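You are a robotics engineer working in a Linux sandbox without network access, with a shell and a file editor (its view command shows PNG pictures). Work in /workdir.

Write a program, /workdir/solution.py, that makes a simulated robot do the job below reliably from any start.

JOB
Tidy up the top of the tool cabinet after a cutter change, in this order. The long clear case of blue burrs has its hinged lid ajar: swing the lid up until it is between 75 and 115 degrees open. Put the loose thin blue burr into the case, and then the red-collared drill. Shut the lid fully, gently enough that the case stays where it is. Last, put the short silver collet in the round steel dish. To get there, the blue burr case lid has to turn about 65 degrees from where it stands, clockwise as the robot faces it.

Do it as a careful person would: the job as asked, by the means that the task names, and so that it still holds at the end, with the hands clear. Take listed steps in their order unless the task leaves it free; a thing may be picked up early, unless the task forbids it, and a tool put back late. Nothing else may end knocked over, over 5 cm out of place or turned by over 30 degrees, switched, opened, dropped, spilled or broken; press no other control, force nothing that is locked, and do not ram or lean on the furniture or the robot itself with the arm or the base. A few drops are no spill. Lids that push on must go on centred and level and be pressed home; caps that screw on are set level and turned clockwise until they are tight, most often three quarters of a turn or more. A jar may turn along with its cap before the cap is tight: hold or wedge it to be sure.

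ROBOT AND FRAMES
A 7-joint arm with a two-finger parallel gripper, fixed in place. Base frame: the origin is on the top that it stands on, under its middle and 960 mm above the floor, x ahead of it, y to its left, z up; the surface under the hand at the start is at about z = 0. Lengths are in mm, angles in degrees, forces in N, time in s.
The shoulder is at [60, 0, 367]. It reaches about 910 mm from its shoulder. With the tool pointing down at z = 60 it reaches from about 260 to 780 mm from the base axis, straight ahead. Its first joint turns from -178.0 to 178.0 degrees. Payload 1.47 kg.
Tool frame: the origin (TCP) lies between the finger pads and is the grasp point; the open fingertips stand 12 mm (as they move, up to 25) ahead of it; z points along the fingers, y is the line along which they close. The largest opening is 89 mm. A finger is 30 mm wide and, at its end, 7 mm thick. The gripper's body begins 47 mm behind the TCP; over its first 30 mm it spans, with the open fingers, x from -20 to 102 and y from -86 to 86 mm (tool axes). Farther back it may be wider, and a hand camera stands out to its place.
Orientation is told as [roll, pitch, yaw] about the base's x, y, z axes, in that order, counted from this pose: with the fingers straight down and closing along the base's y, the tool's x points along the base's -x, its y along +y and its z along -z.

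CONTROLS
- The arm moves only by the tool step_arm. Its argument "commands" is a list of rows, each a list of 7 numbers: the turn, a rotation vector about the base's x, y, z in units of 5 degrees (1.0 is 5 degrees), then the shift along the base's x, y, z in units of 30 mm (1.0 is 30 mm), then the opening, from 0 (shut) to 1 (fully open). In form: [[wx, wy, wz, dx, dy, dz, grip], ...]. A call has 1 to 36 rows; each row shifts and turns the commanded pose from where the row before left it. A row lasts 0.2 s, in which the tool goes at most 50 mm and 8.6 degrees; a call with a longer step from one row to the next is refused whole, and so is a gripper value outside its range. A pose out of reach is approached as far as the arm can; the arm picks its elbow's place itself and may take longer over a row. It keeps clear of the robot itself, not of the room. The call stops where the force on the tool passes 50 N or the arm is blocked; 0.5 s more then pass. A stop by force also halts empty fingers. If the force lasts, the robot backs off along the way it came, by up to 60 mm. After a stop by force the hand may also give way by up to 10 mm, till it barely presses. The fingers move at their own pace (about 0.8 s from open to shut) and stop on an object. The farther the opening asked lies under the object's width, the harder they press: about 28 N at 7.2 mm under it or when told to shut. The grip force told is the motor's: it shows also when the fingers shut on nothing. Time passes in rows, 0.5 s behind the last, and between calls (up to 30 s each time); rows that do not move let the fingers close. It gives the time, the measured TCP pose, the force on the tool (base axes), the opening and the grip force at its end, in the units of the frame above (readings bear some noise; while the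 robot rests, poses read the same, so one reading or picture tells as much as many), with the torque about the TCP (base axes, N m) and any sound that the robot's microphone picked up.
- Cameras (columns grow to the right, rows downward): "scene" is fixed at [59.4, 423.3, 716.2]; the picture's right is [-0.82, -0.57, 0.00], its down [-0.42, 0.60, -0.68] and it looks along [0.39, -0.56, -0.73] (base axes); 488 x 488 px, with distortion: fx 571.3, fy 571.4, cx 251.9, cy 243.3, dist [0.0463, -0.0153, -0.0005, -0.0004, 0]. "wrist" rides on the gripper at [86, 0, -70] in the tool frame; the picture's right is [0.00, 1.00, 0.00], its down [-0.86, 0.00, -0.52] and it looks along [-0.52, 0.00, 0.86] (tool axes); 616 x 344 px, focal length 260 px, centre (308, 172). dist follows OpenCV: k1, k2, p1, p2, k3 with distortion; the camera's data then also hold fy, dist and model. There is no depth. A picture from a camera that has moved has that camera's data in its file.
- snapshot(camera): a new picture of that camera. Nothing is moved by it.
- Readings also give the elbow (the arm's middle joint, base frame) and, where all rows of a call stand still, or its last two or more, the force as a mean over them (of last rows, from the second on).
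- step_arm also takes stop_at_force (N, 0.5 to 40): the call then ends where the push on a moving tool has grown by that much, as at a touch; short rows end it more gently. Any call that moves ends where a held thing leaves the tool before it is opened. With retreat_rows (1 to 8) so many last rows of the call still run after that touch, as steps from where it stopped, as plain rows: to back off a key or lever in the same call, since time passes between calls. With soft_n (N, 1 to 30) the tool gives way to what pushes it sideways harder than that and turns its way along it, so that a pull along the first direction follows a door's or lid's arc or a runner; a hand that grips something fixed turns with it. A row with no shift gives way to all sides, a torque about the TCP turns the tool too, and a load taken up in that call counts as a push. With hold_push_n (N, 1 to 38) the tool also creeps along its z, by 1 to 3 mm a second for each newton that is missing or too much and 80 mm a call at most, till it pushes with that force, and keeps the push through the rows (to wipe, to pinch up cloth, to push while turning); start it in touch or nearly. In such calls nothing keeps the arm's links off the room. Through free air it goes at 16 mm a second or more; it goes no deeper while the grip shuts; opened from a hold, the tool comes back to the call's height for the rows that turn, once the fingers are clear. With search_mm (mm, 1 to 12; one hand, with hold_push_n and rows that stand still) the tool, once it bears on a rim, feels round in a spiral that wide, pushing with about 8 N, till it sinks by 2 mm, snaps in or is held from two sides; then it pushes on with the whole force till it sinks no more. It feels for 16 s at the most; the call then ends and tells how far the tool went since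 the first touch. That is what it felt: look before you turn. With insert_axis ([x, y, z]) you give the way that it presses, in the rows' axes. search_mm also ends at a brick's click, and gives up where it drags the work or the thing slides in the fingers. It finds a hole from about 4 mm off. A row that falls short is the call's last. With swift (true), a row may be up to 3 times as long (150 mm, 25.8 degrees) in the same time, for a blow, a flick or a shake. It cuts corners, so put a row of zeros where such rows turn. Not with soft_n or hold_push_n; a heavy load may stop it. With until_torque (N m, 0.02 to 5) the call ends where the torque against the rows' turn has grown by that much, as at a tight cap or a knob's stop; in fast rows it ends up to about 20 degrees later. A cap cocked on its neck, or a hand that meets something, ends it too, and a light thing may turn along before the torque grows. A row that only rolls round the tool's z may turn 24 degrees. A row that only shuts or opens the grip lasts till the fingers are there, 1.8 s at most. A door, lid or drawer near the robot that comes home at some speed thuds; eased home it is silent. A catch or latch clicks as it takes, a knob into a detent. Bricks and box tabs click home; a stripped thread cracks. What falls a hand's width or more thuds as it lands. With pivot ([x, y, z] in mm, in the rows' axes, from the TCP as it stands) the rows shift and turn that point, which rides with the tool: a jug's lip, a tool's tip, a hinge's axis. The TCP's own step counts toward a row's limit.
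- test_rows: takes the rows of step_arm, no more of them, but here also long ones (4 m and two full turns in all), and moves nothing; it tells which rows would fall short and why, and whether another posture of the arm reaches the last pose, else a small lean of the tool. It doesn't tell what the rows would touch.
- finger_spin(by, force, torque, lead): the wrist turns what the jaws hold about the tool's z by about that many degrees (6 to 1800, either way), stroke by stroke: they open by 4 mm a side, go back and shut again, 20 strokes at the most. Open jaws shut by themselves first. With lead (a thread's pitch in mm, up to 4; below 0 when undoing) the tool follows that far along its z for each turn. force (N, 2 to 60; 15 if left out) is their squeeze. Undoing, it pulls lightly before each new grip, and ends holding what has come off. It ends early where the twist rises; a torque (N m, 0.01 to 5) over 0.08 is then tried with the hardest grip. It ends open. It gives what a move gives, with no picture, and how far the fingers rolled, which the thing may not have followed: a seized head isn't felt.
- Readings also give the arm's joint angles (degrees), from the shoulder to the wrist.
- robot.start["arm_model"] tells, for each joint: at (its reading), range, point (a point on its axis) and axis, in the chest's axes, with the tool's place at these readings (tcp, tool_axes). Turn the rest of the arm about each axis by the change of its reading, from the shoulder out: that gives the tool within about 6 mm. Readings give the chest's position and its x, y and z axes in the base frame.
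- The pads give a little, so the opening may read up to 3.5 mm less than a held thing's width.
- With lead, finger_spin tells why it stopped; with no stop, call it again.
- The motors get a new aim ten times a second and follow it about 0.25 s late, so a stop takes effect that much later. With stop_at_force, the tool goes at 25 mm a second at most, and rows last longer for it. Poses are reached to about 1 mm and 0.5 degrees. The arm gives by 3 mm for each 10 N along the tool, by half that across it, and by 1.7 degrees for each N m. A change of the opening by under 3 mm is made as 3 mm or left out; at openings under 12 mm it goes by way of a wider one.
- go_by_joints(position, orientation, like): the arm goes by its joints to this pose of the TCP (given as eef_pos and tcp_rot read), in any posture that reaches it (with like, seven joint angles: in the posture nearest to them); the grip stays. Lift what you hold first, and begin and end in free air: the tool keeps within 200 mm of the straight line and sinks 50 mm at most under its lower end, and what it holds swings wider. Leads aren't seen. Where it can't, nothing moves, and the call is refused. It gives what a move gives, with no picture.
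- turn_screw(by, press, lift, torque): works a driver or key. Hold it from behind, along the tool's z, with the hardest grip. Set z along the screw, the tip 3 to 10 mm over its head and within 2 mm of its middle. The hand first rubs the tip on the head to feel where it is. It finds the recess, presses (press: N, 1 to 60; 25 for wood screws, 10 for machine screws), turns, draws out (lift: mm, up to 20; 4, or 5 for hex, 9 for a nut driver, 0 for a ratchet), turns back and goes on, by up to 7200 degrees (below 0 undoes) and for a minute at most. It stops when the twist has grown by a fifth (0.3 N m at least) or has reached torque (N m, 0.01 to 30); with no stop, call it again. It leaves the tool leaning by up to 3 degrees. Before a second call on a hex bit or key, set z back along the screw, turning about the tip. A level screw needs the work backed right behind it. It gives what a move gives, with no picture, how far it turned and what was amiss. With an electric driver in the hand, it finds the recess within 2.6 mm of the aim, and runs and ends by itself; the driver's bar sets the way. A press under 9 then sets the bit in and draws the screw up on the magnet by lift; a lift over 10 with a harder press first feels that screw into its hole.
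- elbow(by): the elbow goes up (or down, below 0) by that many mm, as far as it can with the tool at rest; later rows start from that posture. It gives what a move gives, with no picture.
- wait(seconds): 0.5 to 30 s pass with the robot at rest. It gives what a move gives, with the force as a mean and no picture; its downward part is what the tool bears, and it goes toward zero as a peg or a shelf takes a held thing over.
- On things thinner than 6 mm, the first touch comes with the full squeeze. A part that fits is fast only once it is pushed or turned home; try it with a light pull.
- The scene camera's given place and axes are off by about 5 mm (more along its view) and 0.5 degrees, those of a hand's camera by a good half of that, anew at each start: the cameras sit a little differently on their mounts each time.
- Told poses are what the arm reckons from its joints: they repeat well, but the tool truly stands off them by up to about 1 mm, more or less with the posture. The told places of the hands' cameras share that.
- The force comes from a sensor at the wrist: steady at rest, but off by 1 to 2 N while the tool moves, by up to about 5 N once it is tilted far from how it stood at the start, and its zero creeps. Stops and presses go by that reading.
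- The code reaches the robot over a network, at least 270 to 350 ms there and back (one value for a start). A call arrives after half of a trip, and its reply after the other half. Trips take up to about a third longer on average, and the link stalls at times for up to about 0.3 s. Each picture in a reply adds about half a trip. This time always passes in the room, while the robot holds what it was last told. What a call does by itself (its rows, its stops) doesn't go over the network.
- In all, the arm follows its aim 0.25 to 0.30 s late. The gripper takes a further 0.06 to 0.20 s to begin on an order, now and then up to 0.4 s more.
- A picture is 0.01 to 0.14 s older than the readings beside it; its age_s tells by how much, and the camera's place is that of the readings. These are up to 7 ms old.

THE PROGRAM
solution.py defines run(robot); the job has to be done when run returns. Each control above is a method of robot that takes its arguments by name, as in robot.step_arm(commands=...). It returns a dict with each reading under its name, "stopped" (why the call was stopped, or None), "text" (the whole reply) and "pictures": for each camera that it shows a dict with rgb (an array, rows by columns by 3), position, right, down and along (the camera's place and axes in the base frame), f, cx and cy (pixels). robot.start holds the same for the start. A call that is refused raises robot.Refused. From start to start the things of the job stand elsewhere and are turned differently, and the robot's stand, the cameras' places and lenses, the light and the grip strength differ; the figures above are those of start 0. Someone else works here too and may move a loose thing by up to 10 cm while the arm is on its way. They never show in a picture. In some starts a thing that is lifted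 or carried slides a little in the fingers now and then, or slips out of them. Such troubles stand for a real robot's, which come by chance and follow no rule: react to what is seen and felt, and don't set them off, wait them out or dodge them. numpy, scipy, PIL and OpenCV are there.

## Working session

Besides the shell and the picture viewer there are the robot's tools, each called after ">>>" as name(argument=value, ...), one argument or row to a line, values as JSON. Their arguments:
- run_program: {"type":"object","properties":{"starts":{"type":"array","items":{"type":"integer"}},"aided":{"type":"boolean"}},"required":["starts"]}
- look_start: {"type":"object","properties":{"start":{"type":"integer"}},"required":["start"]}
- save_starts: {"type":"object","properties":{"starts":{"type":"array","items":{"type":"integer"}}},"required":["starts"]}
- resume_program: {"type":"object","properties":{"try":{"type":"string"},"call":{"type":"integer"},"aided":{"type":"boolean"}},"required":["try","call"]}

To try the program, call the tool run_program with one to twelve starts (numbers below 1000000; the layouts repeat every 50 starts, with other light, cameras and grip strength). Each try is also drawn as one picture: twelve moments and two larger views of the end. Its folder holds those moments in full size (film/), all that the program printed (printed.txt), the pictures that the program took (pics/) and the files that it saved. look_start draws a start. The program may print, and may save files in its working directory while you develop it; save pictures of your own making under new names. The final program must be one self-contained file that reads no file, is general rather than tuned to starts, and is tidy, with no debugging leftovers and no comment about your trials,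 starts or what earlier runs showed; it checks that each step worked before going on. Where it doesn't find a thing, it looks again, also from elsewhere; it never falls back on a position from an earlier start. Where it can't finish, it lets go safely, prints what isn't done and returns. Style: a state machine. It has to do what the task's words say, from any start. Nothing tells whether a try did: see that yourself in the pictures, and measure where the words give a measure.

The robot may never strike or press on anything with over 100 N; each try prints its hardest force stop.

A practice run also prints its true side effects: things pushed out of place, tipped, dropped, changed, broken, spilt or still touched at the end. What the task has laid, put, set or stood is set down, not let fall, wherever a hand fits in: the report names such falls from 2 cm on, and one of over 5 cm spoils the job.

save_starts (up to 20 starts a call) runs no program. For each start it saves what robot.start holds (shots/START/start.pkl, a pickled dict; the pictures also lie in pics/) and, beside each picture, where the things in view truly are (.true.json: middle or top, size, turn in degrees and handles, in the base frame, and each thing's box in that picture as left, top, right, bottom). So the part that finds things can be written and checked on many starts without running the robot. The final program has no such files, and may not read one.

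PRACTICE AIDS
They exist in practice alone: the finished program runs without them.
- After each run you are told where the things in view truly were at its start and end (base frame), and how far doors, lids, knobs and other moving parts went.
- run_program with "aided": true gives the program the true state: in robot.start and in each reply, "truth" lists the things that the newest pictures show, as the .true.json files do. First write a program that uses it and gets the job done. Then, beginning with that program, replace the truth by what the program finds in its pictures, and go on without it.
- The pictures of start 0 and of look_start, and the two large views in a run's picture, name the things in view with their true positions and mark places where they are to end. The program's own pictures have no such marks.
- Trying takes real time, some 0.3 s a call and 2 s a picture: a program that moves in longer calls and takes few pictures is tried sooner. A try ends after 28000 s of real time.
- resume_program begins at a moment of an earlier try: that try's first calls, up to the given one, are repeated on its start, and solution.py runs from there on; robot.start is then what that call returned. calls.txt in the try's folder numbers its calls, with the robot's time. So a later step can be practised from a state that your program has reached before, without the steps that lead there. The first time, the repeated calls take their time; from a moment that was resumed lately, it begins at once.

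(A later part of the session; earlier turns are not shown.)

View /workdir/runs/022_start0/film.png

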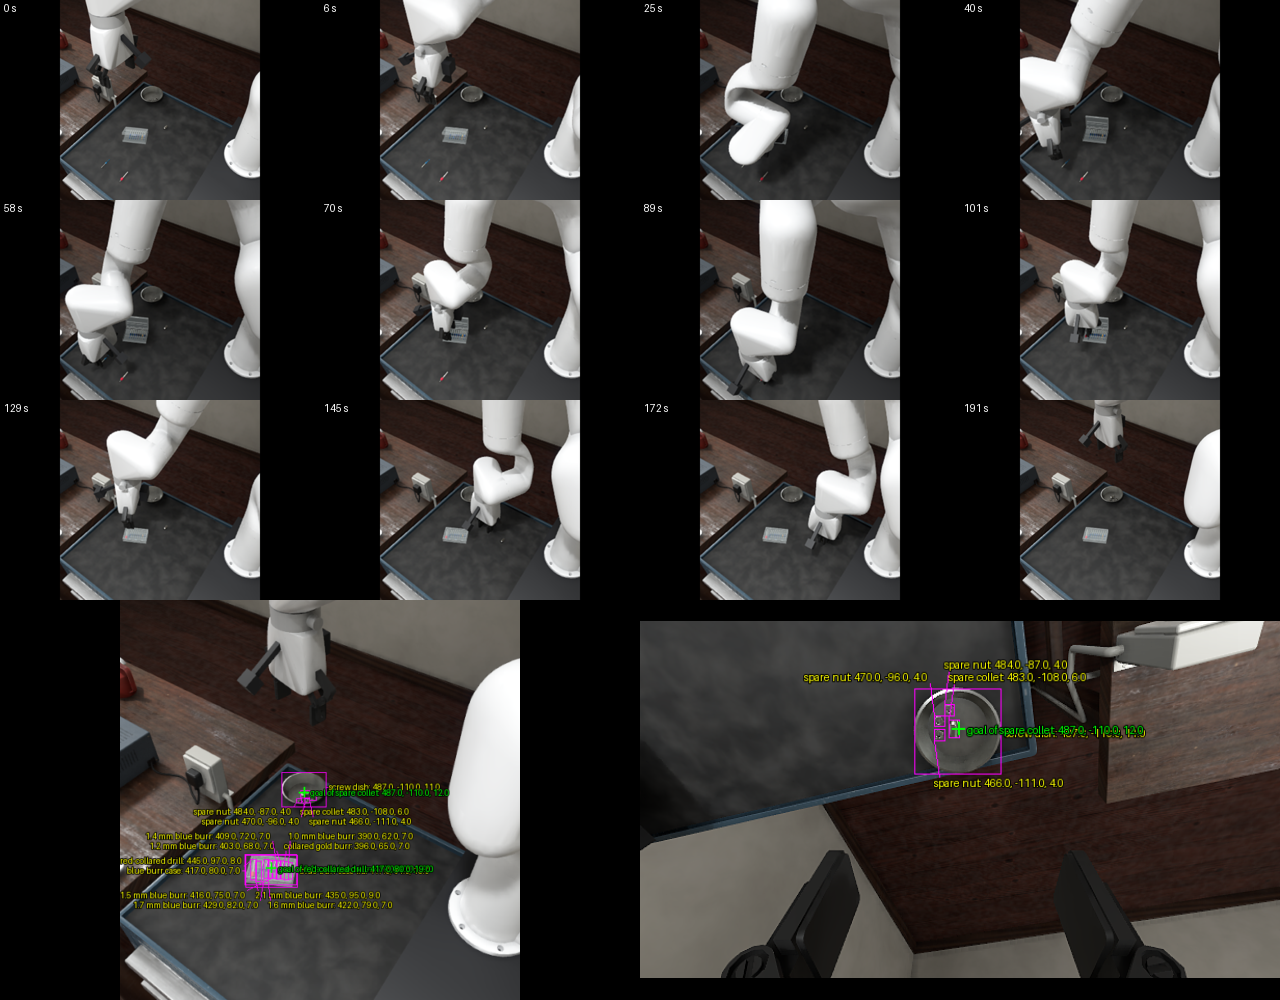

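```bash
cd /workdir; cat runs/022_start0/eyes.txt; cut -c1-190 runs/022_start0/log.txt | sed -n 20,60p
```

```text
1 open_lid:open search case [-2.7  1.  -0.2 -2.8]
1 open_lid:open cal case [-0.9 -0.9 -0.1 -0.7]
mount [ 2.5 -1.5 -3.4 -0.1 -0.2 -0.1]
5 open_lid:open find case [-0.9 -1.2  0.2 -0.7]
6 open_lid:open search case [-1.2 -1.  -0.2  0.4]
7 pick:burr search burr [ 1.3 -0.4 -0.2  0. ]
7 pick:burr find drill [-0.8  0.  -5.   0. ]
8 pick:burr find burr [ 1.4  0.5 -1.8  0. ]
9 pick:burr find burr [ 1.4  0.3 -1.8  0. ]
10 lay_in_case:burr find case [-0.7 -1.3  0.2  0.4]
12 check_case:burr search case [-1.  -1.3 -0.2  0.3]
13 pick:drill search drill [-1.2  0.2 -0.5  0. ]
14 pick:drill find drill [-1.7  0.3  0.2  0. ]
15 pick:drill find drill [-1.2 -0.1  1.   0. ]
16 lay_in_case:drill find case [-0.2 -1.4  0.1  0.3]
18 check_case:drill search case [-1.2 -1.6  0.   0.4]
19 shut_lid:shut search case [-1.1 -1.5  0.   0.2]
20 shut_lid:shut find case [-1.  -2.1  0.   0.2]
21 shut_lid:shut search case [-0.8 -0.7 -0.1  0.4]
22 pick:collet search dish [0.6 0.2 0.  0. ]
23 pick:collet search collet [  2.4   1.2 -35.8   0. ]
24 pick:collet find collet [ 2.4  0.4 -4.8  0. ]
26 pick:collet search dish [-0.4  0.   0.   0. ]
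27 pick:collet search collet [ 1.3  0.8 -1.9  0. ]
28 pick:collet search collet [ 1.6  0.4 -1.3  0. ]
29 pick:collet find collet [ 1.6 -0.4  2.8  0. ]
31 lay_in_dish:collet find dish [ 0.7 -0.2  0.   0. ]
32 check_dish:collet search dish [ 0.5 -0.3  0.   0. ]
20 pick:burr step 17  [429.9, 218.8, 104.5] [0, 0, 0] F [0.0, -0.1, -0.1] gap 48.0 J [9, 19, 19, 137, -15, 25, -137] 45.3  
21 pick:burr snapshot {'camera': 'wrist'}
22 pick:burr step 3  [431.3, 218.7, 65.0] [0, 0, -2] F [0.0, 0.3, -0.4] gap 48.0 J [11, 26, 15, 135, -20, 20, -133] 47.3  
23 pick:burr snapshot {'camera': 'wrist'}
24 pick:burr step 3  [430.9, 218.4, 47.4] [0, 0, -2] F [-0.2, 0.0, -0.1] gap 48.0 J [13, 29, 14, 134, -22, 18, -131] 49.2  
25 pick:burr step 7 2.5 [430.6, 219.3, 28.4] [0, 0, -2] F [0.0, 0.0, -0.2] gap 48.0 J [16, 32, 10, 133, -21, 15, -131] 51.5  
26 pick:burr step 8 2.5 [430.8, 219.0, 23.4] [0, 0, -2] F [-0.5, -0.2, 0.5] gap 48.0 J [17, 33, 10, 133, -22, 14, -131] 53.5 stopped in row 6: the force on the tool changed by as much as was
27 pick:burr step 1  [430.9, 219.2, 23.3] [0, 0, -2] F [-1.2, -0.3, 2.5] gap 48.0 J [17, 33, 10, 133, -22, 14, -131] 54.6  
28 pick:burr step 2  [431.4, 218.9, 24.5] [0, 0, -2] F [-0.8, -0.6, 5.1] gap 38.0 J [17, 33, 10, 133, -22, 14, -131] 56.4  
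29 pick:burr step 4  [430.1, 218.3, 50.6] [0, 0, -2] F [0.1, 0.1, -0.5] gap 38.0 J [14, 28, 13, 135, -20, 18, -132] 58.1  
30 lay_in_case:burr step 21  [408.5, 148.5, 50.6] [0, 0, -152] F [0.2, 0.3, -0.3] gap 38.0 J [40, 23, -13, 145, 23, 12, -21] 63.3  
31 lay_in_case:burr snapshot {'camera': 'wrist'}
32 lay_in_case:burr step 6  [438.3, 92.4, 50.4] [0, 0, -152] F [0.2, 0.1, -0.5] gap 38.0 J [31, 24, -13, 143, 22, 13, -30] 65.9  
33 lay_in_case:burr snapshot {'camera': 'wrist'}
34 lay_in_case:burr step 4  [437.4, 91.0, 40.2] [0, 0, -156] F [0.1, 0.0, -0.2] gap 38.0 J [29, 26, -11, 143, 24, 12, -29] 68.0  
35 lay_in_case:burr step 2  [437.1, 91.1, 40.2] [0, 0, -156] F [0.0, 0.3, -0.5] gap 44.0 J [30, 26, -11, 143, 24, 12, -29] 69.7  
36 lay_in_case:burr step 3  [437.0, 91.0, 55.9] [0, 0, -156] F [0.3, 0.1, -0.1] gap 44.0 J [32, 23, -14, 144, 22, 14, -27] 71.2  
37 lay_in_case:burr step 3  [436.4, 91.1, 104.4] [0, 0, -156] F [0.0, -0.2, -0.3] gap 44.0 J [40, 13, -24, 145, 14, 22, -21] 72.6  
38 check_case:burr step 1  [416.7, 79.4, 129.3] [0, 0, -157] F [-0.1, 0.1, -0.2] gap 88.8 J [42, 5, -29, 150, 5, 24, -14] 74.3  
39 check_case:burr snapshot {'camera': 'wrist'}
40 pick:drill step 4  [348.8, 219.0, 129.9] [0, 0, -132] F [0.1, -0.2, -0.3] gap 88.8 J [53, 4, -16, 151, 2, 24, -11] 76.9  
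41 pick:drill snapshot {'camera': 'wrist'}
42 pick:drill step 6  [349.5, 223.7, 104.7] [0, 0, -91] F [0.3, 0.2, -0.2] gap 21.6 J [47, 9, -9, 150, 3, 20, -54] 79.6  
43 pick:drill snapshot {'camera': 'wrist'}
44 pick:drill step 3  [348.8, 223.4, 64.7] [0, 0, -90] F [0.1, -0.1, -0.3] gap 21.6 J [47, 18, -7, 149, 10, 13, -59] 81.5  
45 pick:drill snapshot {'camera': 'wrist'}
46 pick:drill step 3  [349.3, 223.8, 48.8] [0, 0, -89] F [0.2, 0.3, -0.2] gap 21.6 J [46, 21, -6, 148, 11, 10, -61] 83.5  
47 pick:drill step 7 2.5 [348.8, 223.6, 29.6] [0, 0, -89] F [0.3, -0.1, -0.3] gap 21.6 J [44, 25, -3, 147, 12, 7, -62] 85.7  
48 pick:drill step 8 2.5 [348.8, 223.2, 25.5] [0, 0, -89] F [0.2, 0.1, 0.3] gap 21.6 J [43, 26, -3, 147, 12, 6, -62] 87.6 stopped in row 5: the force on the tool changed by as much as was as
49 pick:drill step 1  [348.8, 223.3, 26.4] [0, 0, -89] F [0.0, -0.1, 0.1] gap 21.6 J [43, 26, -3, 147, 12, 6, -62] 88.6  
50 pick:drill step 2  [348.7, 223.2, 26.3] [0, 0, -89] F [0.1, 0.1, 0.0] gap 7.2 J [43, 26, -3, 147, 12, 6, -62] 90.7  
51 pick:drill step 4  [349.3, 223.5, 51.2] [0, 0, -89] F [0.2, -0.1, -0.2] gap 7.2 J [46, 21, -6, 148, 10, 10, -60] 92.4  
52 lay_in_case:drill step 8  [416.7, 152.1, 51.3] [0, 0, -62] F [0.1, -0.1, -0.3] gap 7.2 J [23, 23, 0, 144, 1, 11, -95] 94.8  
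53 lay_in_case:drill snapshot {'camera': 'wrist'}
54 lay_in_case:drill step 6  [445.5, 98.3, 51.1] [0, 0, -62] F [0.1, 0.2, -0.2] gap 7.2 J [13, 24, 0, 142, 0, 13, -104] 97.4  
55 lay_in_case:drill snapshot {'camera': 'wrist'}
56 lay_in_case:drill step 4  [445.3, 98.2, 41.2] [0, 0, -62] F [0.2, 0.0, -0.2] gap 7.2 J [13, 26, 0, 142, 0, 11, -104] 99.5  
57 lay_in_case:drill step 2  [445.2, 98.2, 41.1] [0, 0, -62] F [0.0, 0.0, -0.4] gap 14.0 J [14, 26, 0, 142, 0, 11, -104] 101.2  
58 lay_in_case:drill step 3  [444.9, 99.1, 56.8] [0, 0, -62] F [0.1, -0.2, -0.2] gap 14.0 J [13, 22, 0, 143, 0, 13, -103] 102.7  
59 lay_in_case:drill step 3  [445.1, 98.8, 105.0] [0, 0, -62] F [0.5, -0.3, -0.3] gap 14.0 J [13, 13, 0, 144, 0, 21, -103] 104.1  
60 check_case:drill step 2  [418.3, 80.1, 129.8] [0, 0, -77] F [-0.4, -0.2, -0.4] gap 88.8 J [14, 4, -1, 150, 0, 24, -90] 106.0  
```

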